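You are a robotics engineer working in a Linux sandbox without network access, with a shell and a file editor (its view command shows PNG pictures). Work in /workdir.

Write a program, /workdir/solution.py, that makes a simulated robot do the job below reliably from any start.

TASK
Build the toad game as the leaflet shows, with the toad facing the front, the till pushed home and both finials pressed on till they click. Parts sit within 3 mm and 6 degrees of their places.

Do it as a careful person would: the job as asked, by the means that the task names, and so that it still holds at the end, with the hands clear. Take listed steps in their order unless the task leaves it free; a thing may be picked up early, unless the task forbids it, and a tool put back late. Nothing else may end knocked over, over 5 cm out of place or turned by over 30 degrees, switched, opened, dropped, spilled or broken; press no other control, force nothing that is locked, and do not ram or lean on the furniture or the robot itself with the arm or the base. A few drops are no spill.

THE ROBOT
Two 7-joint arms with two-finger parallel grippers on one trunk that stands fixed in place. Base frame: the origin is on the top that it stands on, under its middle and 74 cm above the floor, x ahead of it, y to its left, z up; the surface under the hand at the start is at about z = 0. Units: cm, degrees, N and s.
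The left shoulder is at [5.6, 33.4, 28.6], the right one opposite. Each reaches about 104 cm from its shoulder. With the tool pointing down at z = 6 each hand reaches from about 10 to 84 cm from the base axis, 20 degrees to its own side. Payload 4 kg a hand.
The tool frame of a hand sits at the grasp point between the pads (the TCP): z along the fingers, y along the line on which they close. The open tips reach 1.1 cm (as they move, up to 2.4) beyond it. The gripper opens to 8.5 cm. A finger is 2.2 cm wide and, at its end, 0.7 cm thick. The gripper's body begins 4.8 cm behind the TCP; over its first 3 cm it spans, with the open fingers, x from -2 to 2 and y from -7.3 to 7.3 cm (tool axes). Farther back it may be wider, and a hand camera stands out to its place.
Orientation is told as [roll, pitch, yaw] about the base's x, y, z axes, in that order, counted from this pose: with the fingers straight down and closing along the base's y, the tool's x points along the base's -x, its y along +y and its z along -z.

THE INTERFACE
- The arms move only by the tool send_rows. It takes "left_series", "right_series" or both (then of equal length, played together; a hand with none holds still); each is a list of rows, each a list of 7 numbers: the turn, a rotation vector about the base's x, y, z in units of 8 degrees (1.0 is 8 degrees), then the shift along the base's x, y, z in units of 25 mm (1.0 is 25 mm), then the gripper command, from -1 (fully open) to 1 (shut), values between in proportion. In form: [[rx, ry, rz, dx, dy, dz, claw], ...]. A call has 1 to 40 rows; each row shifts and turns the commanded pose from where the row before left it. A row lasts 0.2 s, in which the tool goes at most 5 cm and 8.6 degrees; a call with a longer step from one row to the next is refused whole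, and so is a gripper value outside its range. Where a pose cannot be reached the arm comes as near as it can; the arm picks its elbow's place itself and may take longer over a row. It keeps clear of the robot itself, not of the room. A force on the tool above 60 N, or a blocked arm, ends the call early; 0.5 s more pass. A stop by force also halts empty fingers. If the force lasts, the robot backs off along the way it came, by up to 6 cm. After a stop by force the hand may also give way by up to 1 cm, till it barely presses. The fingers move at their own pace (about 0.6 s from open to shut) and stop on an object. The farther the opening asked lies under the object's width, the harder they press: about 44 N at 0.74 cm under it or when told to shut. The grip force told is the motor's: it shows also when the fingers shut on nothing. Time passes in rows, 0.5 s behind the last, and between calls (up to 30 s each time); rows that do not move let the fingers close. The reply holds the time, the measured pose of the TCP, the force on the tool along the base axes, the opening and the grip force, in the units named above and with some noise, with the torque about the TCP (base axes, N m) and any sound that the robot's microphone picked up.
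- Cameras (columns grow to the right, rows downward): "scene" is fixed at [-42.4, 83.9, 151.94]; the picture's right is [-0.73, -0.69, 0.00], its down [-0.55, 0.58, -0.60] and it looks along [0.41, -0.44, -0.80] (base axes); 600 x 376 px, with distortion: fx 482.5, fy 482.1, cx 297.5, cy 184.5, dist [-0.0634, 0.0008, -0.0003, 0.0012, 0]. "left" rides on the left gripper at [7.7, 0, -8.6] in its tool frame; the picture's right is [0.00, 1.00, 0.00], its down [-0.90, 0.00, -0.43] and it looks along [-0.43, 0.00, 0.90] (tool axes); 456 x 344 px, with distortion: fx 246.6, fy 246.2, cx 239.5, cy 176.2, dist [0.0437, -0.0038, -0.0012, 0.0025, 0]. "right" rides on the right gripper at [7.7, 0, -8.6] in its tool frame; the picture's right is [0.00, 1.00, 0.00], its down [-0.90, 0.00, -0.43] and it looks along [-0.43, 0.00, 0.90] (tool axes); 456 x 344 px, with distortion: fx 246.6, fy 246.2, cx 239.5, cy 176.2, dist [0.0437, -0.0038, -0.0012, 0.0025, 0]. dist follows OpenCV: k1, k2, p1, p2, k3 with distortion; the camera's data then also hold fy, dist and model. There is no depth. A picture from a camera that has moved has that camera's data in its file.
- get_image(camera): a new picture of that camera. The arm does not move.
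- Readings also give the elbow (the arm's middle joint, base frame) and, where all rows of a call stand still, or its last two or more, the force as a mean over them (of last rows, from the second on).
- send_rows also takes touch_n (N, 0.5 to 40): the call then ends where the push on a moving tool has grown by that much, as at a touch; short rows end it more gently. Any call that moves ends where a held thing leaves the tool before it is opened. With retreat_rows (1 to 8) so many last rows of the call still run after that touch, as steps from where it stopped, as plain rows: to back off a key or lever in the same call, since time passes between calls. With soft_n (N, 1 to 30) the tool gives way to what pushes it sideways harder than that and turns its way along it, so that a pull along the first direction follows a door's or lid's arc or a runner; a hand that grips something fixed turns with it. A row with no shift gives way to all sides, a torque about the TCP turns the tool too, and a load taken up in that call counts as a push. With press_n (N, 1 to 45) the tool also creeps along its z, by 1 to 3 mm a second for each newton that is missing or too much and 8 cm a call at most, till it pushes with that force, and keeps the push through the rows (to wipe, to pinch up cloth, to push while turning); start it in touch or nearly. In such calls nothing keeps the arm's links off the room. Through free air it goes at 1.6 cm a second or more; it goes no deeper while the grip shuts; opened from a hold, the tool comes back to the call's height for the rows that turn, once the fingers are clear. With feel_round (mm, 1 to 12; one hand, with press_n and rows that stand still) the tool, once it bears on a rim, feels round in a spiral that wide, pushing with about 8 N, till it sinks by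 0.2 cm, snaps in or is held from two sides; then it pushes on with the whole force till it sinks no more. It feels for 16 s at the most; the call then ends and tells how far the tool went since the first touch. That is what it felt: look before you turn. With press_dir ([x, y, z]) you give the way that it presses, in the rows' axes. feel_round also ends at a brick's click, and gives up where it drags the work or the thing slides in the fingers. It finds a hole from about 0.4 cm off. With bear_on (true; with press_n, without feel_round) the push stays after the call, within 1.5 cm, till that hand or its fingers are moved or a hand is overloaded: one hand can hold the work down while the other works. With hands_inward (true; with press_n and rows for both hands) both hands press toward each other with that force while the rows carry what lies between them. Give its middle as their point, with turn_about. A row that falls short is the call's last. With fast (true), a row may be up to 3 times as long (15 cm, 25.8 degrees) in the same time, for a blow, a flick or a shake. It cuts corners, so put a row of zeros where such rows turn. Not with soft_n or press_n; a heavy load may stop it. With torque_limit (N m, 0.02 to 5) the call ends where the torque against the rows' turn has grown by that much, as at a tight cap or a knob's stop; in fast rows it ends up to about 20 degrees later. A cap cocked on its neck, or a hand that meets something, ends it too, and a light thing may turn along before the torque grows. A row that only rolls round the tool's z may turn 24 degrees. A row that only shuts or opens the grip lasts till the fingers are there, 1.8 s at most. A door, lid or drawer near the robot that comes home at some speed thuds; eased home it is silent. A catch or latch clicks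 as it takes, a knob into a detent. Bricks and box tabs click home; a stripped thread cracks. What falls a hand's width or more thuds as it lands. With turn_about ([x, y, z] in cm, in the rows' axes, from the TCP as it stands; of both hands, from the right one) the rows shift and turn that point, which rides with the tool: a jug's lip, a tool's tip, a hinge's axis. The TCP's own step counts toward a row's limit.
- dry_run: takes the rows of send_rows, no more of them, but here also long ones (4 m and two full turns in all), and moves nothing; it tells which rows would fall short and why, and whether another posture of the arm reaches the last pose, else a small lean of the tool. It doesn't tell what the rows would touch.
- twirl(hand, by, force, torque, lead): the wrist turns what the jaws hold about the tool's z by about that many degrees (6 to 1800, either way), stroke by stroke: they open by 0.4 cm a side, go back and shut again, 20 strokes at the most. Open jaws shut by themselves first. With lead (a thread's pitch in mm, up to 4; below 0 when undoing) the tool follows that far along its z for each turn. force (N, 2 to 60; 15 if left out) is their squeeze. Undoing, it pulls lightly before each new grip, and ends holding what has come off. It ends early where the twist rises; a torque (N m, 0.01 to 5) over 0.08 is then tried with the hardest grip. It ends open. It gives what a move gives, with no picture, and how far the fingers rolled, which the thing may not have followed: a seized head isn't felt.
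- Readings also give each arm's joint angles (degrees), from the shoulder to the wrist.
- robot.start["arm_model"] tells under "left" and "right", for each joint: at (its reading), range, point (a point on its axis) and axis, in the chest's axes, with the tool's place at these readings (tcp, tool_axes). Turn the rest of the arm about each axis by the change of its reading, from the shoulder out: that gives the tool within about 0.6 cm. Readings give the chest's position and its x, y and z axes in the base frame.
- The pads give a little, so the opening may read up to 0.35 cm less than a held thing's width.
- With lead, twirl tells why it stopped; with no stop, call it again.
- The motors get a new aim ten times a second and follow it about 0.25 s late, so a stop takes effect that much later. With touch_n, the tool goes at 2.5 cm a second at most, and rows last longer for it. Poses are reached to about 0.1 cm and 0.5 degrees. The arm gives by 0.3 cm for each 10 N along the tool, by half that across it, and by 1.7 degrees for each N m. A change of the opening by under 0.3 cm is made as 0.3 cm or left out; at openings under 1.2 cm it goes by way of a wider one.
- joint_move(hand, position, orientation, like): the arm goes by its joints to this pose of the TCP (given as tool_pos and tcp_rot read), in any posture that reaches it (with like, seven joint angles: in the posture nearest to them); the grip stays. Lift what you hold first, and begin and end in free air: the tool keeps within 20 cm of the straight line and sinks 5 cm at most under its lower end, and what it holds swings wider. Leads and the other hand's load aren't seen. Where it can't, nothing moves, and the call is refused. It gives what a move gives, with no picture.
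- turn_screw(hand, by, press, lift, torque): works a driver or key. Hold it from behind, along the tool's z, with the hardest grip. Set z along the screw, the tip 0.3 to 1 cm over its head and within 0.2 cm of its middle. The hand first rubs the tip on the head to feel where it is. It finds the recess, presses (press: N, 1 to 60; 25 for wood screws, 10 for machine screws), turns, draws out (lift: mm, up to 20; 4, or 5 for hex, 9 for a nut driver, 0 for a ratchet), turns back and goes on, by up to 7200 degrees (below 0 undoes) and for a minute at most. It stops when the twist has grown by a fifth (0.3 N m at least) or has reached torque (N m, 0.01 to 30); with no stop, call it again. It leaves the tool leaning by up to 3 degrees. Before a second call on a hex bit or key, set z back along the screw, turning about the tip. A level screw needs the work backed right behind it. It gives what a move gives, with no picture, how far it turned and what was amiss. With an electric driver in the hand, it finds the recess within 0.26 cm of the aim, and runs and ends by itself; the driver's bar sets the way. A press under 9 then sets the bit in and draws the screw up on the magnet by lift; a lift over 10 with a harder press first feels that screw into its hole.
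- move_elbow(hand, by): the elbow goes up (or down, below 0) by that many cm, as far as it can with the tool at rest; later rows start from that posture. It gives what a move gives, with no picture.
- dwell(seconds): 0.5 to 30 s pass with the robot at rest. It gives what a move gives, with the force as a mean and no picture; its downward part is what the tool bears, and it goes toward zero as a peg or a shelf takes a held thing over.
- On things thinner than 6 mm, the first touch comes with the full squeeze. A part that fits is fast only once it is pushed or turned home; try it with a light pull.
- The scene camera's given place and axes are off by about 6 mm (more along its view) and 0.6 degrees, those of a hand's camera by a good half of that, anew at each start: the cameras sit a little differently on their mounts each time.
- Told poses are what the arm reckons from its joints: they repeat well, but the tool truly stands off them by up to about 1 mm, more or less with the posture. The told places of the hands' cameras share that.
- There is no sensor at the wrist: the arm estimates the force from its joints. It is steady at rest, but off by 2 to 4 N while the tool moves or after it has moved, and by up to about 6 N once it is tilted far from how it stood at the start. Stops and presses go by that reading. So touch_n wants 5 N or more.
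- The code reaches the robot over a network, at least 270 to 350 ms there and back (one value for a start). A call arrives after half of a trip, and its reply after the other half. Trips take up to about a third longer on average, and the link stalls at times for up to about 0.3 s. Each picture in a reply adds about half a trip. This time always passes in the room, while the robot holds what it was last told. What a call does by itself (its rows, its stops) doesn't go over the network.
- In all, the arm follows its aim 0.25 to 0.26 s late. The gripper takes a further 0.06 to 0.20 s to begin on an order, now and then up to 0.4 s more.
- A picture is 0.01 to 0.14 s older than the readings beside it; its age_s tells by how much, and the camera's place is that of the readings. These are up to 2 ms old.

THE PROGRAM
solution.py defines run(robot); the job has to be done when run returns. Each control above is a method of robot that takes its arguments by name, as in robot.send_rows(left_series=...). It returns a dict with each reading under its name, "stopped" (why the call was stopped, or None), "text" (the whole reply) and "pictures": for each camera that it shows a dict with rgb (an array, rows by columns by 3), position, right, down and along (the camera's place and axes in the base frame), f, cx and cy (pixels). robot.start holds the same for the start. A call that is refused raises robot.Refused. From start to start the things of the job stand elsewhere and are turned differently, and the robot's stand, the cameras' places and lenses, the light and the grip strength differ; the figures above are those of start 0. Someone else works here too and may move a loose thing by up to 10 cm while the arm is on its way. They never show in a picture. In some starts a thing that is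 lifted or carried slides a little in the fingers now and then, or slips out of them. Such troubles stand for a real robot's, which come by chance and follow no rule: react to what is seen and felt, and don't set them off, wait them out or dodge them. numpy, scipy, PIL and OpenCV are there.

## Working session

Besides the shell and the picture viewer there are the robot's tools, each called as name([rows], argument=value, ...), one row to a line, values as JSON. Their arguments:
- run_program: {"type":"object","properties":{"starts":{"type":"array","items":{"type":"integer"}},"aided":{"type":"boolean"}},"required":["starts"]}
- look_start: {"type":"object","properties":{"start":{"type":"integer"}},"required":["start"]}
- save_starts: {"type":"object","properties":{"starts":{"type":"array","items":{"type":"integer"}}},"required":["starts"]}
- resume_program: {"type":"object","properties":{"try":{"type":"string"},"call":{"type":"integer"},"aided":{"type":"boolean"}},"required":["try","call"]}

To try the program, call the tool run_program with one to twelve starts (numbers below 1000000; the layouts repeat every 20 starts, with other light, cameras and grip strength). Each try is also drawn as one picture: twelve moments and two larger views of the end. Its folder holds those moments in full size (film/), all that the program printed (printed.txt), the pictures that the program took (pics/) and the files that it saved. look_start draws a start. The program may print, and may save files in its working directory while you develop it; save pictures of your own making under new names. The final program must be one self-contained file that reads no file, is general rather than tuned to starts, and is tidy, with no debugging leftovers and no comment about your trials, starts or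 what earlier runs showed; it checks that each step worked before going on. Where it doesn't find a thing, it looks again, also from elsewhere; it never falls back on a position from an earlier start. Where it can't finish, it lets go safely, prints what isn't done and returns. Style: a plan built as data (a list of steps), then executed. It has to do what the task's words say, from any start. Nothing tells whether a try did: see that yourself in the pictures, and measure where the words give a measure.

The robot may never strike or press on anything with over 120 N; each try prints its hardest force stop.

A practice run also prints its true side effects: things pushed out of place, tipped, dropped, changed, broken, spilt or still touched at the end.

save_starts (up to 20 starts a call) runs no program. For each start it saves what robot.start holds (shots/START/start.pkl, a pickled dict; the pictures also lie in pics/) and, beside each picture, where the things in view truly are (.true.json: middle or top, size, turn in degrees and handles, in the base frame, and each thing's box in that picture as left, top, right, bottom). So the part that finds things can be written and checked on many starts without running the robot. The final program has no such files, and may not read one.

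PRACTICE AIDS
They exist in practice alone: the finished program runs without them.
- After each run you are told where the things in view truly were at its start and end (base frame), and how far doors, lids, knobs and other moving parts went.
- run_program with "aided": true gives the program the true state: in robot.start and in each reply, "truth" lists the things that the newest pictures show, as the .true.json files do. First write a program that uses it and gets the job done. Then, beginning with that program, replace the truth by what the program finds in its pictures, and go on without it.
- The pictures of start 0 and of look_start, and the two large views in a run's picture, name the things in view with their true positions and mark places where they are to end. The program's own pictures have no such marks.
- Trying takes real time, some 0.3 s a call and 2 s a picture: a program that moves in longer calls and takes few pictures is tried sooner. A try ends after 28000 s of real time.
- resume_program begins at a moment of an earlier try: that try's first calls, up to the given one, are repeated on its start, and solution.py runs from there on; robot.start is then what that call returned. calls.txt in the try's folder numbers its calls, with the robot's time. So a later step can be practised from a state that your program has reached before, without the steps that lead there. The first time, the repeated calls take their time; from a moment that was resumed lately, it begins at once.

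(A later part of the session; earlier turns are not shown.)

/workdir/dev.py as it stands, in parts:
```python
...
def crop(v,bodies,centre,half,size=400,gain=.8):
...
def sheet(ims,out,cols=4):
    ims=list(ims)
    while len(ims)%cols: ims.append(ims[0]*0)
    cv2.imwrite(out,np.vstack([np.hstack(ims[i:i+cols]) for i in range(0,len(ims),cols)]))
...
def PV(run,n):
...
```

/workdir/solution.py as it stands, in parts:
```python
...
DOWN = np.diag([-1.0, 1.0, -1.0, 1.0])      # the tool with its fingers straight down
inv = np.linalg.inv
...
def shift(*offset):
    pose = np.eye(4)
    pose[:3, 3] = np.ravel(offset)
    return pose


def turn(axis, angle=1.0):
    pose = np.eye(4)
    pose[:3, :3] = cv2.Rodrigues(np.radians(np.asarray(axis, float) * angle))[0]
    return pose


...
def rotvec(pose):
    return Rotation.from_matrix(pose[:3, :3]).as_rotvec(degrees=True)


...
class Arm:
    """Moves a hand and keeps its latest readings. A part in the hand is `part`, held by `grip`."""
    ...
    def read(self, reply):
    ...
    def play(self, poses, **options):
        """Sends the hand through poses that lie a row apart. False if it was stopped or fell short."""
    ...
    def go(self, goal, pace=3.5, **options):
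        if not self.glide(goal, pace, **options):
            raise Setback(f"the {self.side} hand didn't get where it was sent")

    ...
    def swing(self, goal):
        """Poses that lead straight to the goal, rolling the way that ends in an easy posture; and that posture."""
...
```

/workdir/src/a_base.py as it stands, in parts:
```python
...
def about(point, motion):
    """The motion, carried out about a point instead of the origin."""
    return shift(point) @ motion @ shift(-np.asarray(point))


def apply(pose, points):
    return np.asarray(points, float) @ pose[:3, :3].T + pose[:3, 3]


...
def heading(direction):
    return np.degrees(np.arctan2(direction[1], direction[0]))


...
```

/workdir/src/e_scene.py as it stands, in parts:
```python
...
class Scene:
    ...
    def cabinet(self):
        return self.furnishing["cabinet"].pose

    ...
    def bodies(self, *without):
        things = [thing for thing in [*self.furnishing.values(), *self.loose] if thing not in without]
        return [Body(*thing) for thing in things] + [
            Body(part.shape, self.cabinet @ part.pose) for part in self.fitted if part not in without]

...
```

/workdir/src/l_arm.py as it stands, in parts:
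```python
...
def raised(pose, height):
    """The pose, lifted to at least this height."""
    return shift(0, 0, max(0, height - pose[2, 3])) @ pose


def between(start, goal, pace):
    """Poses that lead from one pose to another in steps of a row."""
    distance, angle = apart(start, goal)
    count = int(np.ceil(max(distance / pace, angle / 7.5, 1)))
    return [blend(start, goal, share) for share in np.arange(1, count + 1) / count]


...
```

View /workdir/tmp/a.png

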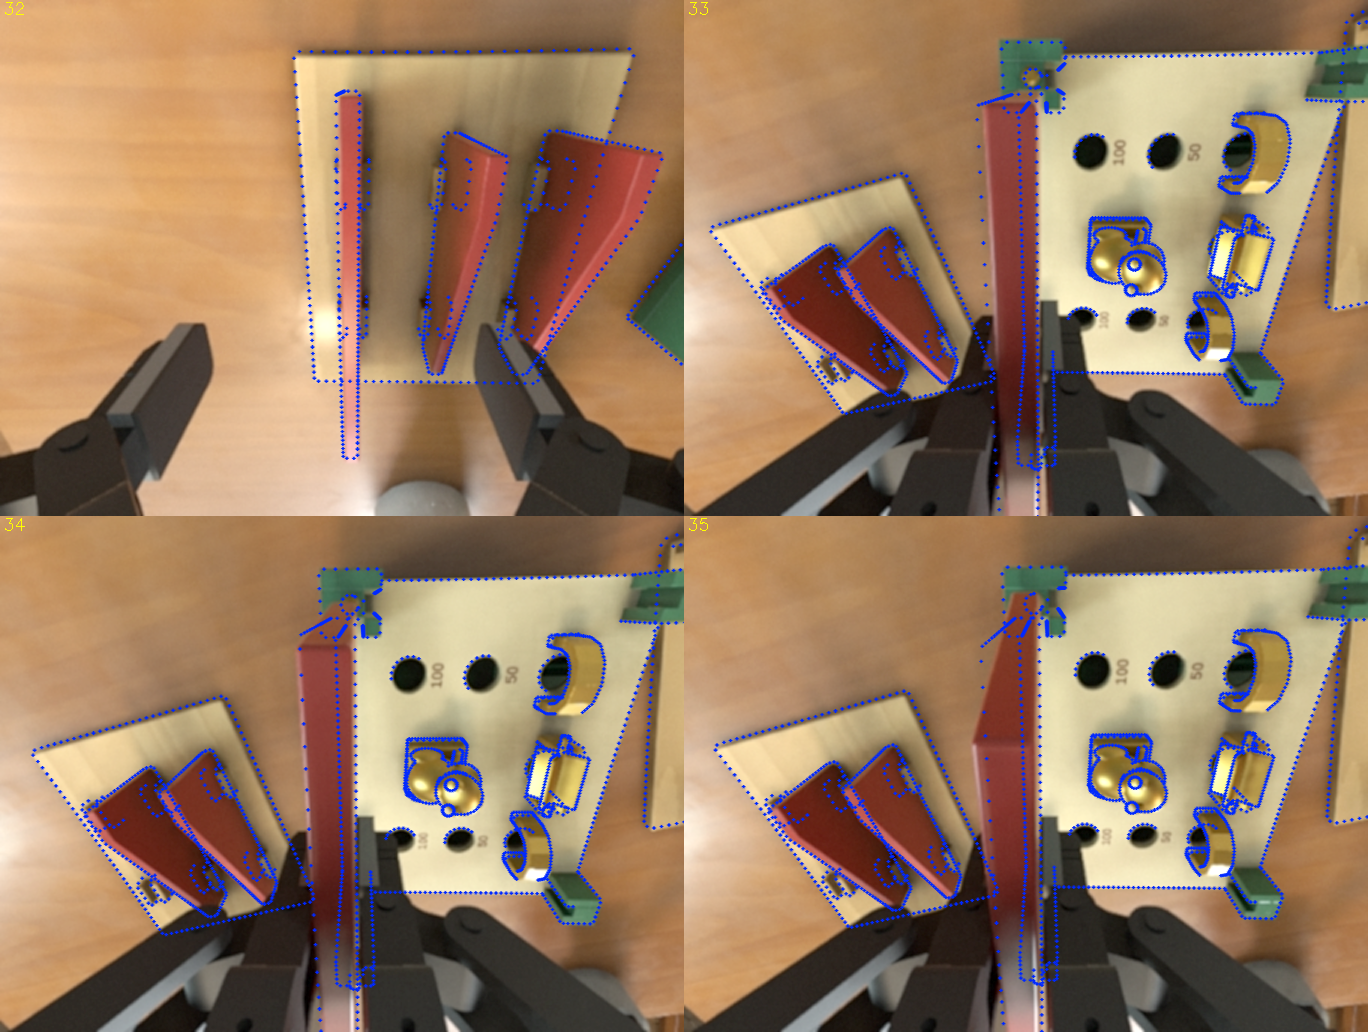

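```bash
cd /workdir && cp solution.py tmp/sol_007.py && cat > exp_small.py <<'EOF'
def run(robot):
    arm = Arm(robot, 'left'); R = Arm(robot,'right')
    R.go(shift(35,-45,34)@DOWN)
    arm.go(shift(36,14,20)@turn(Z,160)@DOWN) if False else None
    path, posture = arm.swing(shift(36,14,20)@turn(Z,160)@DOWN); arm.play(path[1:])
    def cmd(rot, mv, n=1, still=0, **o):
        a = arm.tool
        row = [*(np.array(rot)/8/n), *(np.array(mv)/2.5/n), -1]
        arm.read(robot.send_rows(left_series=[list(map(float,row))]*n+[[0,0,0,0,0,0,-1]]*still, **o))
        b = arm.tool
        f=lambda v:' '.join(f'{x:5.2f}' for x in v)
        print('cmd', f(rot), '|', f(mv), n, still, ''.join(o), ' err', f(rotvec(b@inv(a))-rot), '|', f((b-a)[:3,3]-mv), ' F', ' '.join(f'{x:.0f}' for x in arm.force))
    O=(0,0,0)
    cmd(O,O); cmd(O,O,1,2)
    for s in 0.03,0.08,0.3,1.0:
        for d in X,X,-X,Y,-Y,Z,-Z: cmd(O,s*d)
    for s in 0.1,0.3,1.0:
        for d in X,X,-X,Y,-Y,Z,-Z: cmd(s*d,O)
    for s in 0.08,:
        for d in X,X,-X,Y,-Y,Z,-Z: cmd(O,s*d,2,3)
    for s in 0.3,:
        for d in X,X,-X,Y,-Y,Z,-Z: cmd(s*d,O,2,3)
    for i in range(3):
        cmd(O,-1.5*Z,4,touch_n=7); cmd(O,1.5*Z,2)
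    for i in range(3):
        cmd(0.3*X,-1.5*Z,4,touch_n=7); cmd(-0.3*X,1.5*Z,2)
EOF
cat > mk.py <<'EOF'
import sys
mods=['a_base','b_shape','c_models','c2_parts','d_view','e_scene','k_kin','l_arm']
open('/workdir/solution.py','w').write('\n\n'.join(open(f'/workdir/src/{m}.py').read() for m in mods)+'\n'+open(sys.argv[1]).read())
EOF
python mk.py exp_small.py
```

```text
(no output)
```

run_program(starts=[3])

```text
start 3: the program ran to its end; ended at 104 s after 79 calls; force stops 0; side effects: none; picture: runs/008_start3/film.png
truly, at the start (base frame, cm): toad game cabinet middle [37.0, 8.6, 7.9], turned -15.0 degrees; back wall middle [34.0, 39.5, 5.0], turned 0.0 degrees; side wall middle [34.0, 34.0, 4.6], turned 0.0 degrees; side wall middle [34.0, 28.5, 4.6], turned 0.0 degrees; brass toad middle [36.1, -11.0, 3.5], turned -90.0 degrees; brass mill middle [42.5, -11.0, 1.9], turned -90.0 degrees; brass bridge middle [36.7, -18.2, 2.7], turned 0.0 degrees; brass bridge middle [35.2, -25.5, 2.7], turned -11.0 degrees; score till middle [25.9, -15.6, 2.3], turned 102.0 degrees; brass finial middle [41.8, -18.1, 1.9], turned -98.0 degrees; brass finial middle [43.0, -24.0, 2.4], turned -90.0 degrees; toad game leaflet middle [59.9, -27.3, 13.3], turned -90.0 degrees; brass parts board middle [34.5, -17.0, 1.0], turned -90.0 degrees; wall board rack middle [34.0, 34.0, 1.1], turned -90.0 degrees
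truly, at the end (base frame, cm): toad game cabinet middle [37.0, 8.6, 7.9], turned -15.0 degrees; back wall middle [34.0, 39.5, 5.0], turned 0.0 degrees; side wall middle [34.0, 34.0, 4.6], turned 0.0 degrees; side wall middle [34.0, 28.5, 4.6], turned 0.0 degrees; brass toad middle [36.1, -11.0, 3.5], turned -90.0 degrees; brass mill middle [42.5, -11.0, 1.9], turned -90.0 degrees; brass bridge middle [36.7, -18.2, 2.7], turned 0.0 degrees; brass bridge middle [35.2, -25.5, 2.7], turned -11.0 degrees; score till middle [25.9, -15.6, 2.3], turned 102.0 degrees; brass finial middle [41.8, -18.1, 1.9], turned -98.0 degrees; brass finial middle [43.0, -24.0, 2.4], turned -90.0 degrees; wall board rack middle [34.0, 34.0, 1.1], turned -90.0 degrees; brass parts board middle [34.5, -17.0, 1.0], turned -90.0 degrees; toad game leaflet middle [59.9, -27.3, 13.3], turned -90.0 degrees
 err  0.00  0.00 -0.00 | -0.08 -0.01  0.00  F 0 0 2
cmd  0.00  0.00  0.00 | -0.08 -0.00 -0.00 2 3   err  0.00  0.00 -0.00 |  0.08  0.00  0.00  F 0 0 1
cmd  0.00  0.00  0.00 |  0.00  0.08  0.00 2 3   err  0.00  0.00 -0.00 | -0.06  0.02  0.04  F -1 -0 0
cmd  0.00  0.00  0.00 | -0.00 -0.08 -0.00 2 3   err  0.00  0.00 -0.00 |  0.05 -0.01 -0.04  F 2 0 -0
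cmd  0.00  0.00  0.00 |  0.00  0.00  0.08 2 3   err  0.00  0.00 -0.00 |  0.00 -0.01  0.02  F 1 -0 -1
cmd  0.00  0.00  0.00 | -0.00 -0.00 -0.08 2 3   err  0.00  0.00 -0.00 |  0.01  0.01 -0.01  F 1 0 -0
cmd  0.30  0.00  0.00 |  0.00  0.00  0.00 2 3   err -0.30  0.00 -0.00 |  0.00  0.00  0.00  F 1 -0 -0
cmd  0.30  0.00  0.00 |  0.00  0.00  0.00 2 3   err  0.12  0.27 -0.00 |  0.00 -0.01 -0.01  F 1 1 -0
cmd -0.30 -0.00 -0.00 |  0.00  0.00  0.00 2 3   err  0.30 -0.00  0.00 |  0.01  0.00  0.01  F 1 1 -0
cmd  0.00  0.30  0.00 |  0.00  0.00  0.00 2 3   err -0.00 -0.30  0.00 |  0.00  0.00  0.00  F 1 1 -0
cmd -0.00 -0.30 -0.00 |  0.00  0.00  0.00 2 3   err -0.00  0.30  0.00 |  0.00  0.00  0.00  F 1 1 -0
cmd  0.00  0.00  0.30 |  0.00  0.00  0.00 2 3   err -0.00 -0.00 -0.30 |  0.00  0.00  0.00  F 1 1 -0
cmd -0.00 -0.00 -0.30 |  0.00  0.00  0.00 2 3   err -0.00 -0.00  0.30 |  0.00  0.00  0.00  F 1 1 -0
cmd  0.00  0.00  0.00 | -0.00 -0.00 -1.50 4 0 touch_n  err  0.09 -0.03 -0.00 | -0.02  0.05 -0.01  F 1 2 1
cmd  0.00  0.00  0.00 |  0.00  0.00  1.50 2 0   err -0.09  0.03  0.00 | -0.01 -0.06  0.02  F 0 0 1
cmd  0.00  0.00  0.00 | -0.00 -0.00 -1.50 4 0 touch_n  err  0.09 -0.03 -0.00 |  0.03  0.01  0.00  F -1 -0 -0
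cmd  0.00  0.00  0.00 |  0.00  0.00  1.50 2 0   err -0.09  0.03  0.00 | -0.06 -0.01 -0.02  F 0 0 0
cmd  0.00  0.00  0.00 | -0.00 -0.00 -1.50 4 0 touch_n  err  0.09 -0.03 -0.00 |  0.00  0.03 -0.06  F -2 0 -1
cmd  0.00  0.00  0.00 |  0.00  0.00  1.50 2 0   err -0.09  0.03  0.00 | -0.01 -0.03 -0.02  F 0 1 1
cmd  0.30  0.00  0.00 | -0.00 -0.00 -1.50 4 0 touch_n  err -0.21 -0.03 -0.00 |  0.00 -0.01  0.00  F -0 -1 1
cmd -0.30 -0.00 -0.00 |  0.00  0.00  1.50 2 0   err  0.17 -0.06  0.00 | -0.02  0.02  0.06  F 2 -1 1
cmd  0.30  0.00  0.00 | -0.00 -0.00 -1.50 4 0 touch_n  err -0.14  0.15 -0.00 |  0.04  0.05 -0.10  F -0 0 -1
cmd -0.30 -0.00 -0.00 |  0.00  0.00  1.50 2 0   err  0.14 -0.15  0.00 |  0.00 -0.05  0.07  F -0 0 -1
cmd  0.30  0.00  0.00 | -0.00 -0.00 -1.50 4 0 touch_n  err -0.17  0.06 -0.00 |  0.02 -0.01 -0.07  F 1 -1 1
cmd -0.30 -0.00 -0.00 |  0.00  0.00  1.50 2 0   err  0.21  0.03  0.00 | -0.04  0.00  0.09  F -0 -1 -1
```

```bash
cd /workdir && head -56 runs/008_start3/printed.txt; head -c 1500 runs/008_start3/calls.txt
```

```text
cmd  0.00  0.00  0.00 |  0.00  0.00  0.00 1 0   err -0.06  0.13  0.10 |  0.04  0.01  0.00  F 0 -0 -0
cmd  0.00  0.00  0.00 |  0.00  0.00  0.00 1 2   err  0.00  0.00  0.00 |  0.00  0.00  0.01  F 0 -0 -0
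cmd  0.00  0.00  0.00 |  0.03  0.00  0.00 1 0   err  0.00  0.00  0.00 | -0.03  0.00  0.00  F 0 -0 0
cmd  0.00  0.00  0.00 |  0.03  0.00  0.00 1 0   err  0.00  0.00  0.00 |  0.07  0.06 -0.04  F -1 -2 -0
cmd  0.00  0.00  0.00 | -0.03 -0.00 -0.00 1 0   err  0.00  0.00  0.00 |  0.02 -0.01 -0.01  F -1 -2 -0
cmd  0.00  0.00  0.00 |  0.00  0.03  0.00 1 0   err  0.00  0.00  0.00 |  0.00 -0.03  0.00  F -1 -2 -0
cmd  0.00  0.00  0.00 | -0.00 -0.03 -0.00 1 0   err  0.00  0.00  0.00 |  0.00  0.03  0.00  F -1 -2 -0
cmd  0.00  0.00  0.00 |  0.00  0.00  0.03 1 0   err  0.00  0.00  0.00 |  0.00  0.00 -0.03  F -1 -2 -0
cmd  0.00  0.00  0.00 | -0.00 -0.00 -0.03 1 0   err  0.00  0.00  0.00 |  0.00  0.01  0.03  F -1 -2 -0
cmd  0.00  0.00  0.00 |  0.08  0.00  0.00 1 0   err  0.00  0.00  0.00 | -0.08 -0.01  0.00  F -1 -2 -0
cmd  0.00  0.00  0.00 |  0.08  0.00  0.00 1 0   err  0.00  0.00  0.00 |  0.07 -0.04  0.03  F 0 0 0
cmd  0.00  0.00  0.00 | -0.08 -0.00 -0.00 1 0   err  0.00  0.00  0.00 | -0.01 -0.07 -0.02  F -0 0 0
cmd  0.00  0.00  0.00 |  0.00  0.08  0.00 1 0   err  0.00  0.00  0.00 | -0.09  0.05 -0.01  F 0 -0 0
cmd  0.00  0.00  0.00 | -0.00 -0.08 -0.00 1 0   err  0.00  0.00  0.00 |  0.02  0.09  0.01  F 0 0 0
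cmd  0.00  0.00  0.00 |  0.00  0.00  0.08 1 0   err  0.00  0.00  0.00 |  0.03 -0.05  0.03  F 1 0 1
cmd  0.00  0.00  0.00 | -0.00 -0.00 -0.08 1 0   err  0.00  0.00  0.00 |  0.00  0.02 -0.05  F 0 1 0
cmd  0.00  0.00  0.00 |  0.30  0.00  0.00 1 0   err  0.00  0.00  0.00 | -0.03 -0.06  0.02  F -0 -0 1
cmd  0.00  0.00  0.00 |  0.30  0.00  0.00 1 0   err  0.00  0.00  0.00 |  0.03 -0.01  0.03  F -0 0 0
cmd  0.00  0.00  0.00 | -0.30 -0.00 -0.00 1 0   err  0.00  0.00  0.00 |  0.04 -0.03 -0.04  F -1 -0 0
cmd  0.00  0.00  0.00 |  0.00  0.30  0.00 1 0   err  0.00 -0.00  0.10 |  0.01  0.03  0.00  F 0 -0 3
cmd  0.00  0.00  0.00 | -0.00 -0.30 -0.00 1 0   err -0.00  0.00 -0.10 |  0.00  0.06 -0.01  F -0 0 2
cmd  0.00  0.00  0.00 |  0.00  0.00  0.30 1 0   err  0.00  0.00  0.00 |  0.01  0.02  0.01  F -1 1 2
cmd  0.00  0.00  0.00 | -0.00 -0.00 -0.30 1 0   err  0.00  0.00  0.00 | -0.04 -0.02  0.03  F -0 0 1
cmd  0.00  0.00  0.00 |  1.00  0.00  0.00 1 0   err  0.03  0.09  0.10 | -0.01 -0.02 -0.07  F -1 1 -1
cmd  0.00  0.00  0.00 |  1.00  0.00  0.00 1 0   err -0.03 -0.09 -0.10 |  0.04 -0.03  0.06  F -0 1 0
cmd  0.00  0.00  0.00 | -1.00 -0.00 -0.00 1 0   err  0.00  0.00  0.00 | -0.01  0.01  0.01  F 0 -0 -1
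cmd  0.00  0.00  0.00 |  0.00  1.00  0.00 1 0   err -0.09  0.03  0.00 | -0.03  0.03 -0.03  F -1 -0 0
cmd  0.00  0.00  0.00 | -0.00 -1.00 -0.00 1 0   err  0.13  0.06 -0.00 | -0.01 -0.04 -0.01  F -0 1 0
cmd  0.00  0.00  0.00 |  0.00  0.00  1.00 1 0   err -0.07 -0.19  0.10 | -0.01  0.00  0.07  F 0 1 0
cmd  0.00  0.00  0.00 | -0.00 -0.00 -1.00 1 0   err  0.07  0.19 -0.10 |  0.00  0.00 -0.03  F -0 0 2
cmd  0.10  0.00  0.00 |  0.00  0.00  0.00 1 0   err -0.13 -0.09 -0.00 | -0.01  0.00 -0.01  F 0 0 1
cmd  0.10  0.00  0.00 |  0.00  0.00  0.00 1 0   err -0.10  0.00  0.00 |  0.00  0.00 -0.01  F 0 0 2
cmd -0.10 -0.00 -0.00 |  0.00  0.00  0.00 1 0   err  0.10  0.00  0.00 |  0.00  0.00  0.00  F 0 0 2
cmd  0.00  0.10  0.00 |  0.00  0.00  0.00 1 0   err  0.00 -0.10  0.00 |  0.00  0.00  0.00  F 0 0 2
cmd -0.00 -0.10 -0.00 |  0.00  0.00  0.00 1 0   err  0.00  0.10  0.00 |  0.00  0.00  0.00  F 0 1 1
cmd  0.00  0.00  0.10 |  0.00  0.00  0.00 1 0   err  0.00  0.00 -0.10 |  0.00  0.00  0.00  F 0 0 2
cmd -0.00 -0.00 -0.10 |  0.00  0.00  0.00 1 0   err  0.00  0.00  0.10 |  0.00  0.00  0.00  F 0 0 1
cmd  0.30  0.00  0.00 |  0.00  0.00  0.00 1 0   err -0.30  0.00  0.00 |  0.00  0.00  0.00  F 0 0 2
cmd  0.30  0.00  0.00 |  0.00  0.00  0.00 1 0   err  0.39 -0.14 -0.00 |  0.00 -0.02  0.00  F 0 -1 0
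cmd -0.30 -0.00 -0.00 |  0.00  0.00  0.00 1 0   err  0.30  0.00 -0.00 |  0.00  0.01  0.00  F 0 -1 0
cmd  0.00  0.30  0.00 |  0.00  0.00  0.00 1 0   err -0.47 -0.13  0.00 |  0.08  0.04 -0.01  F 0 1 -0
cmd -0.00 -0.30 -0.00 |  0.00  0.00  0.00 1 0   err  0.00  0.30 -0.00 | -0.01 -0.01 -0.01  F -0 1 -0
cmd  0.00  0.00  0.30 |  0.00  0.00  0.00 1 0   err  0.00  0.00 -0.30 |  0.00  0.00  0.00  F 0 1 -0
cmd -0.00 -0.00 -0.30 |  0.00  0.00  0.00 1 0   err  0.00  0.00  0.30 |  0.00  0.00  0.00  F 0 1 -0
cmd  1.00  0.00  0.00 |  0.00  0.00  0.00 1 0   err  0.08  0.04 -0.01 |  0.01 -0.07  0.01  F 2 0 1
cmd  1.00  0.00  0.00 |  0.00  0.00  0.00 1 0   err -0.31 -0.14 -0.01 | -0.09  0.12 -0.02  F 0 -1 1
cmd -1.00 -0.00 -0.00 |  0.00  0.00  0.00 1 0   err  0.34  0.24  0.01 |  0.06 -0.13 -0.03  F 1 0 2
cmd  0.00  1.00  0.00 |  0.00  0.00  0.00 1 0   err -0.14 -0.21 -0.09 |  0.00  0.10  0.06  F 1 2 1
cmd -0.00 -1.00 -0.00 |  0.00  0.00  0.00 1 0   err  0.03 -0.08  0.09 | -0.04 -0.03 -0.03  F 0 0 -0
cmd  0.00  0.00  1.00 |  0.00  0.00  0.00 1 0   err -0.00  0.00  0.00 |  0.02  0.00  0.02  F 1 0 0
cmd -0.00 -0.00 -1.00 |  0.00  0.00  0.00 1 0   err -0.00  0.00  0.10 | -0.01 -0.01  0.00  F 1 0 1
cmd  0.00  0.00  0.00 |  0.08  0.00  0.00 2 3   err  0.00  0.00 -0.00 |  0.04  0.03 -0.01  F 0 0 2
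cmd  0.00  0.00  0.00 |  0.08  0.00  0.00 2 3   err  0.00  0.00 -0.00 | -0.08 -0.01  0.00  F 0 0 2
cmd  0.00  0.00  0.00 | -0.08 -0.00 -0.00 2 3   err  0.00  0.00 -0.00 |  0.08  0.00  0.00  F 0 0 1
cmd  0.00  0.00  0.00 |  0.00  0.08  0.00 2 3   err  0.00  0.00 -0.00 | -0.06  0.02  0.04  F -1 -0 0
cmd  0.00  0.00  0.00 | -0.00 -0.08 -0.00 2 3   err  0.00  0.00 -0.00 |  0.05 -0.01 -0.04  F 2 0 -0
1 2.9 s send_rows
2 8.1 s send_rows
3 9.1 s send_rows
4 10.5 s send_rows
5 11.6 s send_rows
6 12.6 s send_rows
7 13.6 s send_rows
8 14.6 s send_rows
9 15.7 s send_rows
10 16.7 s send_rows
11 17.7 s send_rows
12 18.7 s send_rows
13 19.7 s send_rows
14 20.8 s send_rows
15 21.8 s send_rows
16 22.8 s send_rows
17 23.8 s send_rows
18 24.9 s send_rows
19 25.9 s send_rows
20 26.9 s send_rows
21 27.9 s send_rows
22 29.0 s send_rows
23 30.0 s send_rows
24 31.0 s send_rows
25 32.0 s send_rows
26 33.0 s send_rows
27 34.1 s send_rows
28 35.2 s send_rows
29 36.3 s send_rows
30 37.3 s send_rows
31 38.3 s send_rows
32 39.3 s send_rows
33 40.4 s send_rows
34 41.4 s send_rows
35 42.4 s send_rows
36 43.4 s send_rows
37 44.5 s send_rows
38 45.5 s send_rows
39 46.5 s send_rows
40 47.5 s send_rows
41 48.5 s send_rows
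42 49.6 s send_rows
43 50.6 s send_rows
44 51.6 s send_rows
45 52.6 s send_rows
46 53.7 s send_rows
47 54.7 s send_rows
48 55.7 s send_rows
49 56.7 s send_rows
50 57.8 s send_rows
51 58.8 s send_rows
52 59.8 s send_rows
53 60.8 s send_rows
54 62.6 s send_rows
55 64.5 s send_rows
56 66.3 s send_rows
57 68.1 s send_rows
58 69.9 s send_rows
59 71.8 s send_rows
60 73.6 s send_rows
61 75.4 s send_rows
62 77.2 s send_rows
63 79.0 s send_rows
64 80.9 s send_rows
65 82.7 s send_rows
66 84.5 s send_rows
67 86.3 s send_rows
68 88.0 s send_rows
69 89.2 s send_rows
70 90.8 s send_rows
71 92.0 s send_rows
72 93.7 s send_rows
73 94.9 s send_rows
74 96.5 s send_rows
75 97.7 s send_rows
76 99.3 s se
```

```bash
cd /workdir && cat > exp_small.py <<'EOF'
def run(robot):
    arm = Arm(robot, 'left'); R = Arm(robot,'right')
    R.go(shift(35,-45,34)@DOWN)
    arm.sent=arm.tool
    f=lambda v:' '.join(f'{x:5.2f}' for x in v)
    def to(tag, poses, **o):
        rows = [[*(rotvec(b @ inv(a)) / 8).tolist(), *((b - a)[:3, 3] / 2.5).tolist(), 1] for a, b in zip([arm.sent] + poses, poses)]
        arm.read(robot.send_rows(left_series=rows, **o)); arm.sent=poses[-1]
        print(tag, len(poses), ''.join(o), 'err', f(rotvec(arm.tool@inv(arm.sent))), '|', f((arm.tool-arm.sent)[:3,3]), ' F', ' '.join(f'{x:.0f}' for x in arm.force), 'STOP' if arm.stopped else '')
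        if arm.stopped or 'press_n' in o: arm.sent=arm.tool
    G=shift(16,18,14)@turn(Z,170)@DOWN; G=shift(52,14,14)@turn(Z,170)@DOWN
    path, posture = arm.swing(raised(G,24)); to('swing',path[1:]); to('down',between(arm.sent,G,3))
    rng=np.random.default_rng(0)
    for i in range(8):
        g=shift(rng.normal(0,.2,3))@about(G[:3,3],turn(Z,rng.normal(0,.4)))@G
        to('near ',between(arm.sent,g,1))
        to('lower',between(arm.sent,shift(0,0,-1)@g,.3),touch_n=7)
        to('wiggl',[about(g[:3,3],turn(Z,1.5))@g,g])
    for i in range(6):
        to('step ',between(arm.sent,shift(0,0,-.3)@arm.sent,.1))
    for i in range(4):
        to('soft ',between(arm.sent,shift(0,0,-.6)@arm.sent,.2),soft_n=3,touch_n=8)
    to('down',between(arm.sent,shift(52,14,3.3)@turn(Z,170)@DOWN,3))
    for i in range(3):
        to('touch',between(arm.sent,shift(0,0,-2)@arm.sent,.3),touch_n=7); print('   at',f(arm.tool[:3,3]))
        to('still',[arm.sent]); 
        to('up   ',between(arm.sent,shift(0,0,.6)@arm.sent,.3))
        to('wiggl',[about(arm.sent[:3,3],turn(Z,1.5))@shift(0,0,.3)@arm.sent,arm.sent])
    to('touch',between(arm.sent,shift(0,0,-2)@arm.sent,.3),touch_n=7); print('   at',f(arm.tool[:3,3]))
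    to('press',[arm.sent]*4,press_n=15); print('   at',f(arm.tool[:3,3]))
    to('still',[arm.sent]); 
    to('up   ',between(arm.sent,shift(0,0,.6)@arm.sent,.3))
    to('into ',between(arm.sent,shift(0,0,-1.0)@arm.sent,.3)); print('   at',f(arm.tool[:3,3]))
    to('still',[arm.sent]*3); print('   at',f(arm.tool[:3,3]))
    to('up   ',between(arm.sent,shift(0,0,1.5)@arm.sent,.3))
    to('up   ',between(arm.sent,shift(0,0,1.5)@arm.sent,.3))
EOF
python mk.py exp_small.py
```

```text
(no output)
```

run_program(starts=[3])

```text
start 3: the program ran to its end; ended at 85 s after 58 calls; force stops 1, the hardest at 67 N; side effects: none; picture: runs/009_start3/film.png
truly, at the start (base frame, cm): toad game cabinet middle [37.0, 8.6, 7.9], turned -15.0 degrees; back wall middle [34.0, 39.5, 5.0], turned 0.0 degrees; side wall middle [34.0, 34.0, 4.6], turned 0.0 degrees; side wall middle [34.0, 28.5, 4.6], turned 0.0 degrees; brass toad middle [36.1, -11.0, 3.5], turned -90.0 degrees; brass mill middle [42.5, -11.0, 1.9], turned -90.0 degrees; brass bridge middle [36.7, -18.2, 2.7], turned 0.0 degrees; brass bridge middle [35.2, -25.5, 2.7], turned -11.0 degrees; score till middle [25.9, -15.6, 2.3], turned 102.0 degrees; brass finial middle [41.8, -18.1, 1.9], turned -98.0 degrees; brass finial middle [43.0, -24.0, 2.4], turned -90.0 degrees; toad game leaflet middle [59.9, -27.3, 13.3], turned -90.0 degrees; brass parts board middle [34.5, -17.0, 1.0], turned -90.0 degrees; wall board rack middle [34.0, 34.0, 1.1], turned -90.0 degrees
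truly, at the end (base frame, cm): toad game cabinet middle [37.0, 8.6, 7.9], turned -16.0 degrees; back wall middle [34.0, 39.5, 5.0], turned 0.0 degrees; side wall middle [34.0, 34.0, 4.6], turned 0.0 degrees; side wall middle [34.0, 28.5, 4.6], turned 0.0 degrees; brass toad middle [36.1, -11.0, 3.5], turned -90.0 degrees; brass mill middle [42.5, -11.0, 1.9], turned -90.0 degrees; brass bridge middle [36.7, -18.2, 2.7], turned 0.0 degrees; brass bridge middle [35.2, -25.5, 2.7], turned -11.0 degrees; score till middle [25.9, -15.6, 2.3], turned 102.0 degrees; brass finial middle [41.8, -18.1, 1.9], turned -98.0 degrees; brass finial middle [43.0, -24.0, 2.4], turned -90.0 degrees; wall board rack middle [34.0, 34.0, 1.1], turned -90.0 degrees; brass parts board middle [34.5, -17.0, 1.0], turned -90.0 degrees; toad game leaflet middle [59.9, -27.3, 13.3], turned -90.0 degrees
.00 -0.13 |  0.13 -0.03  0.03  F -1 -1 0 
wiggl 2  err -0.02 -0.10 -0.13 |  0.13  0.01  0.10  F -1 1 -0 
near  1  err -0.03 -0.20  0.08 |  0.19 -0.03  0.07  F -1 -0 1 
lower 4 touch_n err -0.02 -0.10  0.08 |  0.12 -0.02  0.07  F 2 -1 2 
wiggl 2  err -0.04 -0.20 -0.02 |  0.14 -0.05  0.06  F -0 -0 0 
step  4  err -0.04 -0.20 -0.02 |  0.15  0.01  0.01  F 0 -0 0 
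step  4  err -0.04 -0.20 -0.02 |  0.15 -0.02  0.06  F -1 0 1 
step  4  err -0.04 -0.20 -0.02 |  0.13  0.01  0.04  F 0 -0 1 
step  4  err -0.04 -0.20 -0.02 |  0.13  0.03  0.02  F 0 0 0 
step  4  err -0.04 -0.20 -0.02 |  0.15  0.01 -0.01  F 0 -1 0 
step  4  err -0.04 -0.20 -0.02 |  0.10 -0.02  0.09  F 2 -0 1 
soft  3 soft_ntouch_n err -0.04 -0.20 -0.02 |  0.17 -0.01  0.08  F 1 1 1 
soft  3 soft_ntouch_n err -0.04 -0.20 -0.02 |  0.10  0.01  0.06  F -1 0 -0 
soft  3 soft_ntouch_n err -0.04 -0.20 -0.02 |  0.12  0.02  0.01  F -0 0 -1 
soft  3 soft_ntouch_n err -0.04 -0.20 -0.02 |  0.14 -0.01  0.06  F 0 -1 1 
down 3  err -1.67  0.30 -0.20 |  1.04 -0.49  4.15  F 1 0 3 STOP
touch 7 touch_n err  0.05 -0.31 -0.10 | -0.05 -0.01  2.03  F 0 0 1 STOP
   at 52.99 13.50  7.48
still 1  err -0.02 -0.10  0.10 |  0.02  0.00  0.00  F 1 -0 0 
up    2  err  0.32 -0.46  0.10 |  0.03 -0.01  0.04  F 0 -0 -1 
wiggl 2  err  0.34 -0.37  0.10 |  0.02  0.03  0.00  F 0 2 0 
touch 7 touch_n err  0.24 -0.35  0.10 |  0.02  0.07  1.44  F 0 1 2 STOP
   at 53.01 13.57  7.52
still 1  err  0.10 -0.02  0.00 | -0.01 -0.02  0.00  F -0 0 1 
up    2  err  0.08 -0.12  0.00 | -0.02 -0.03  0.00  F -0 2 2 
wiggl 2  err  0.08 -0.12  0.00 |  0.00 -0.03 -0.02  F -0 0 -0 
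touch 7 touch_n err -0.02 -0.10  0.00 |  0.06 -0.06  1.39  F 1 -1 2 STOP
   at 53.07 13.51  7.51
still 1  err  0.02  0.10  0.10 | -0.03  0.01  0.00  F 1 -1 2 
up    2  err -0.02 -0.10  0.10 | -0.07  0.03  0.02  F 0 2 -1 
wiggl 2  err  0.00 -0.00  0.10 | -0.07  0.03 -0.03  F 0 0 0 
touch 7 touch_n err  0.00 -0.00  0.10 | -0.04  0.06  1.40  F -0 -1 2 STOP
   at 53.03 13.57  7.51
press 4 press_n err -0.14  0.33 -0.20 | -0.06 -0.05 -0.02  F -6 2 16 
   at 52.97 13.52  7.49
still 1  err -0.00 -0.00 -0.00 |  0.00  0.00  0.00  F -6 2 16 
up    2  err -0.00 -0.00 -0.00 |  0.03  0.05 -0.61  F -1 1 2 
into  4  err -0.47  0.19 -0.10 |  0.01 -0.02  0.38  F -7 3 20 
   at 52.98 13.50  7.47
still 3  err -0.47  0.19 -0.10 |  0.02 -0.02  0.38  F -6 3 20 
   at 52.99 13.50  7.47
up    5  err -0.00 -0.00 -0.00 | -0.01  0.03 -0.79  F -0 1 -2 
up    5  err -0.00 -0.00 -0.00 |  0.02 -0.01 -0.68  F -0 -0 0
```

```bash
cd /workdir && head -45 runs/009_start3/printed.txt
```

```text
swing 23  err  0.20 -0.03 -0.00 |  0.18 -0.05  0.06  F 0 1 2 
down 4  err  0.30 -0.05  0.00 |  0.16 -0.05  0.01  F 0 0 1 
near  1  err  0.18 -0.13 -0.04 |  0.10 -0.00  0.00  F 0 0 1 
lower 4 touch_n err  0.30 -0.05 -0.04 |  0.14 -0.02  0.04  F -1 1 2 
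wiggl 2  err  0.28 -0.15 -0.04 |  0.10 -0.00  0.07  F -2 -1 0 
near  1  err  0.28 -0.15  0.12 |  0.13 -0.05  0.04  F 0 -1 0 
lower 4 touch_n err  0.28 -0.15  0.12 |  0.17 -0.06  0.06  F -1 0 1 
wiggl 2  err -0.07  0.21  0.02 |  0.15 -0.03  0.08  F -0 0 1 
near  1  err -0.06  0.21 -0.12 |  0.13 -0.05  0.09  F -1 1 2 
lower 4 touch_n err -0.06  0.21 -0.12 |  0.19 -0.04  0.05  F -1 -2 -1 
wiggl 2  err -0.08  0.12 -0.02 |  0.10  0.02  0.02  F 1 1 -0 
near  1  err -0.08  0.12  0.29 |  0.13  0.01  0.03  F 0 2 1 
lower 4 touch_n err -0.06  0.21  0.29 |  0.14 -0.01  0.05  F -0 -1 1 
wiggl 2  err -0.21 -0.06 -0.11 |  0.14 -0.09  0.06  F 0 0 2 
near  1  err -0.10  0.02 -0.02 |  0.14  0.00  0.06  F -0 -0 1 
lower 4 touch_n err -0.10  0.02 -0.02 |  0.19 -0.01  0.01  F 1 -1 0 
wiggl 2  err -0.21 -0.07 -0.02 |  0.13 -0.01  0.06  F 0 -0 1 
near  1  err  0.12  0.08 -0.04 |  0.10 -0.04 -0.01  F -1 1 0 
lower 4 touch_n err  0.02  0.10 -0.04 |  0.13  0.01 -0.04  F -0 0 2 
wiggl 2  err -0.02 -0.10 -0.14 |  0.17  0.02  0.05  F -0 -0 2 
near  1  err  0.00  0.00 -0.13 |  0.13 -0.04  0.04  F 0 2 1 
lower 4 touch_n err  0.00  0.00 -0.13 |  0.13 -0.03  0.03  F -1 -1 0 
wiggl 2  err -0.02 -0.10 -0.13 |  0.13  0.01  0.10  F -1 1 -0 
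near  1  err -0.03 -0.20  0.08 |  0.19 -0.03  0.07  F -1 -0 1 
lower 4 touch_n err -0.02 -0.10  0.08 |  0.12 -0.02  0.07  F 2 -1 2 
wiggl 2  err -0.04 -0.20 -0.02 |  0.14 -0.05  0.06  F -0 -0 0 
step  4  err -0.04 -0.20 -0.02 |  0.15  0.01  0.01  F 0 -0 0 
step  4  err -0.04 -0.20 -0.02 |  0.15 -0.02  0.06  F -1 0 1 
step  4  err -0.04 -0.20 -0.02 |  0.13  0.01  0.04  F 0 -0 1 
step  4  err -0.04 -0.20 -0.02 |  0.13  0.03  0.02  F 0 0 0 
step  4  err -0.04 -0.20 -0.02 |  0.15  0.01 -0.01  F 0 -1 0 
step  4  err -0.04 -0.20 -0.02 |  0.10 -0.02  0.09  F 2 -0 1 
soft  3 soft_ntouch_n err -0.04 -0.20 -0.02 |  0.17 -0.01  0.08  F 1 1 1 
soft  3 soft_ntouch_n err -0.04 -0.20 -0.02 |  0.10  0.01  0.06  F -1 0 -0 
soft  3 soft_ntouch_n err -0.04 -0.20 -0.02 |  0.12  0.02  0.01  F -0 0 -1 
soft  3 soft_ntouch_n err -0.04 -0.20 -0.02 |  0.14 -0.01  0.06  F 0 -1 1 
down 3  err -1.67  0.30 -0.20 |  1.04 -0.49  4.15  F 1 0 3 STOP
touch 7 touch_n err  0.05 -0.31 -0.10 | -0.05 -0.01  2.03  F 0 0 1 STOP
   at 52.99 13.50  7.48
still 1  err -0.02 -0.10  0.10 |  0.02  0.00  0.00  F 1 -0 0 
up    2  err  0.32 -0.46  0.10 |  0.03 -0.01  0.04  F 0 -0 -1 
wiggl 2  err  0.34 -0.37  0.10 |  0.02  0.03  0.00  F 0 2 0 
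touch 7 touch_n err  0.24 -0.35  0.10 |  0.02  0.07  1.44  F 0 1 2 STOP
   at 53.01 13.57  7.52
still 1  err  0.10 -0.02  0.00 | -0.01 -0.02  0.00  F -0 0 1 
```

```bash
cd /workdir && cat > t8.py <<'EOF'
from dev import *
for run,ns in ('007_start3',[24,25,27,28,29,30,31,33]),('007_start1',range(20,60)):
  for n in ns:
    v=PV(run,n); T=v.d['truth']
    cab=[t for t in T if 'cabinet' in t['name']]
    if not cab or not ('finish' in v.d['where'] or run[-1]=='3'): continue
    cab=cab[0]; C=shift(cab['centre'][0],cab['centre'][1],0)@turn(Z,cab['yaw'])
    print(run,n,v.d['where'],'cab',cab['centre'],cab['yaw'],'believed',(v.scene.cabinet[:3,3]-C[:3,3]).round(2),round(heading(v.scene.cabinet[:3,0]),2))
    for t in T:
        p=apply(inv(C),t['centre'])
        if abs(p[0])<12 and abs(p[1])<10 and t is not cab: print('     ',t['name'],p.round(2),t['yaw'],t['tilt'])
print(cab)
ims=[]
for n in 24,27,28,29,30:
    v=PV('007_start3',n); k,g,w=v.d['held']; P=v.tool@inv(g)
    ims.append(crop(v,v.scene.bodies(),apply(P,(0,0,1.5)),3.2,450))
v=PV('007_start3',31); ims.append(crop(v,v.scene.bodies(),apply(v.scene.cabinet,(6,-4.2,7)),3.5,450))
sheet(ims,'tmp/a.png',3)
EOF
python t8.py
```

```text
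007_start3 24 sight<lower_in cab [37.0, 8.6, 7.9] -15.0 believed [-0.12  0.02  0.  ] -15.49
      brass toad [-0.02  2.38  9.1 ] -15.0 0
      brass mill [-0.12 -4.59  8.8 ] 164.0 45
      brass bridge [-6.26 -4.06  9.8 ] 164.0 0
007_start3 25 finish<deliver cab [37.0, 8.6, 7.9] -15.0 believed [-0.09 -0.02  0.  ] -15.58
      brass toad [-0.02  2.38  9.1 ] -15.0 0
      brass mill [-0.12 -4.59  8.8 ] 164.0 45
      brass bridge [-6.14 -4.13  8.3 ] 163.0 0
007_start3 27 sight<lower_in cab [37.0, 8.6, 7.9] -15.0 believed [-0.11  0.02  0.  ] -15.49
      brass toad [-0.02  2.38  9.1 ] -15.0 0
      brass mill [-0.12 -4.59  8.8 ] 164.0 45
      brass bridge [-6.14 -4.13  8.3 ] 163.0 0
      brass bridge [ 5.82 -4.34 20.3 ] 164.0 0
007_start3 28 sight<lower_in cab [37.0, 8.6, 7.9] -15.0 believed [-0.1   0.01  0.  ] -15.59
      brass toad [-0.02  2.38  9.1 ] -15.0 0
      brass mill [-0.12 -4.59  8.8 ] 164.0 45
      brass bridge [-6.14 -4.13  8.3 ] 163.0 0
      brass bridge [ 5.89 -4.22  9.8 ] 164.0 3
007_start3 29 sight<lower_in cab [37.0, 8.6, 7.9] -15.0 believed [-0.11  0.02  0.  ] -15.67
      brass toad [-0.02  2.38  9.1 ] -15.0 0
      brass mill [-0.12 -4.59  8.8 ] 164.0 45
      brass bridge [-6.14 -4.13  8.3 ] 163.0 0
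      brass bridge [ 5.67 -4.17  9.9 ] 164.0 2
007_start3 30 sight<lower_in cab [37.0, 8.5, 7.9] -16.0 believed [-0.1  0.1  0. ] -15.71
      brass toad [-0.08  2.47  9.1 ] -16.0 0
      brass mill [-0.06 -4.49  8.8 ] 164.0 45
      brass bridge [-6.07 -4.24  8.3 ] 163.0 0
      brass bridge [ 5.72 -3.98  9.8 ] 164.0 0
007_start3 31 finish<deliver cab [37.0, 8.5, 7.9] -16.0 believed [-0.08  0.02  0.  ] -15.87
      brass toad [-0.06  2.38  9.1 ] -16.0 0
      brass mill [-0.06 -4.49  8.8 ] 164.0 45
      brass bridge [-6.07 -4.24  8.3 ] 163.0 0
      brass bridge [ 5.9  -4.24  8.3 ] 164.0 0
007_start3 33 sight<lower_in cab [37.0, 8.5, 7.9] -16.0 believed [-0.1   0.05  0.  ] -15.83
      back wall [-1.00e-02  8.01e+00  2.03e+01] -16.0 0
      brass toad [-0.06  2.38  9.1 ] -16.0 0
      brass mill [-0.06 -4.49  8.8 ] 164.0 45
      brass bridge [-6.07 -4.24  8.3 ] 163.0 0
      brass bridge [ 5.9  -4.24  8.3 ] 164.0 0
007_start1 40 finish<deliver cab [37.2, 10.7, 7.9] 3.0 believed [0.13 0.03 0.  ] 3.59
      brass mill [-0.04 -4.6   8.8 ] -177.0 45
007_start1 44 finish<deliver cab [37.2, 10.7, 7.9] 3.0 believed [0.13 0.18 0.  ] 3.54
      brass mill [-0.04 -4.6   8.8 ] -177.0 45
      brass bridge [-6.03 -4.29  8.3 ] 3.0 0
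007_start1 48 finish<deliver cab [37.2, 10.7, 7.9] 3.0 believed [0.11 0.11 0.  ] 3.48
      brass mill [-0.04 -4.6   8.8 ] -177.0 45
      brass bridge [-6.03 -4.29  8.3 ] 3.0 0
      brass bridge [ 6.09 -4.22  8.3 ] 3.0 0
[{'name': 'toad game cabinet', 'centre': [36.8, 11.2, 7.9], 'size': [22.0, 18.0, 15.8], 'yaw': 4.0, 'tilt': 0, 'foot_top_z': [0.0, 15.8]}]
```

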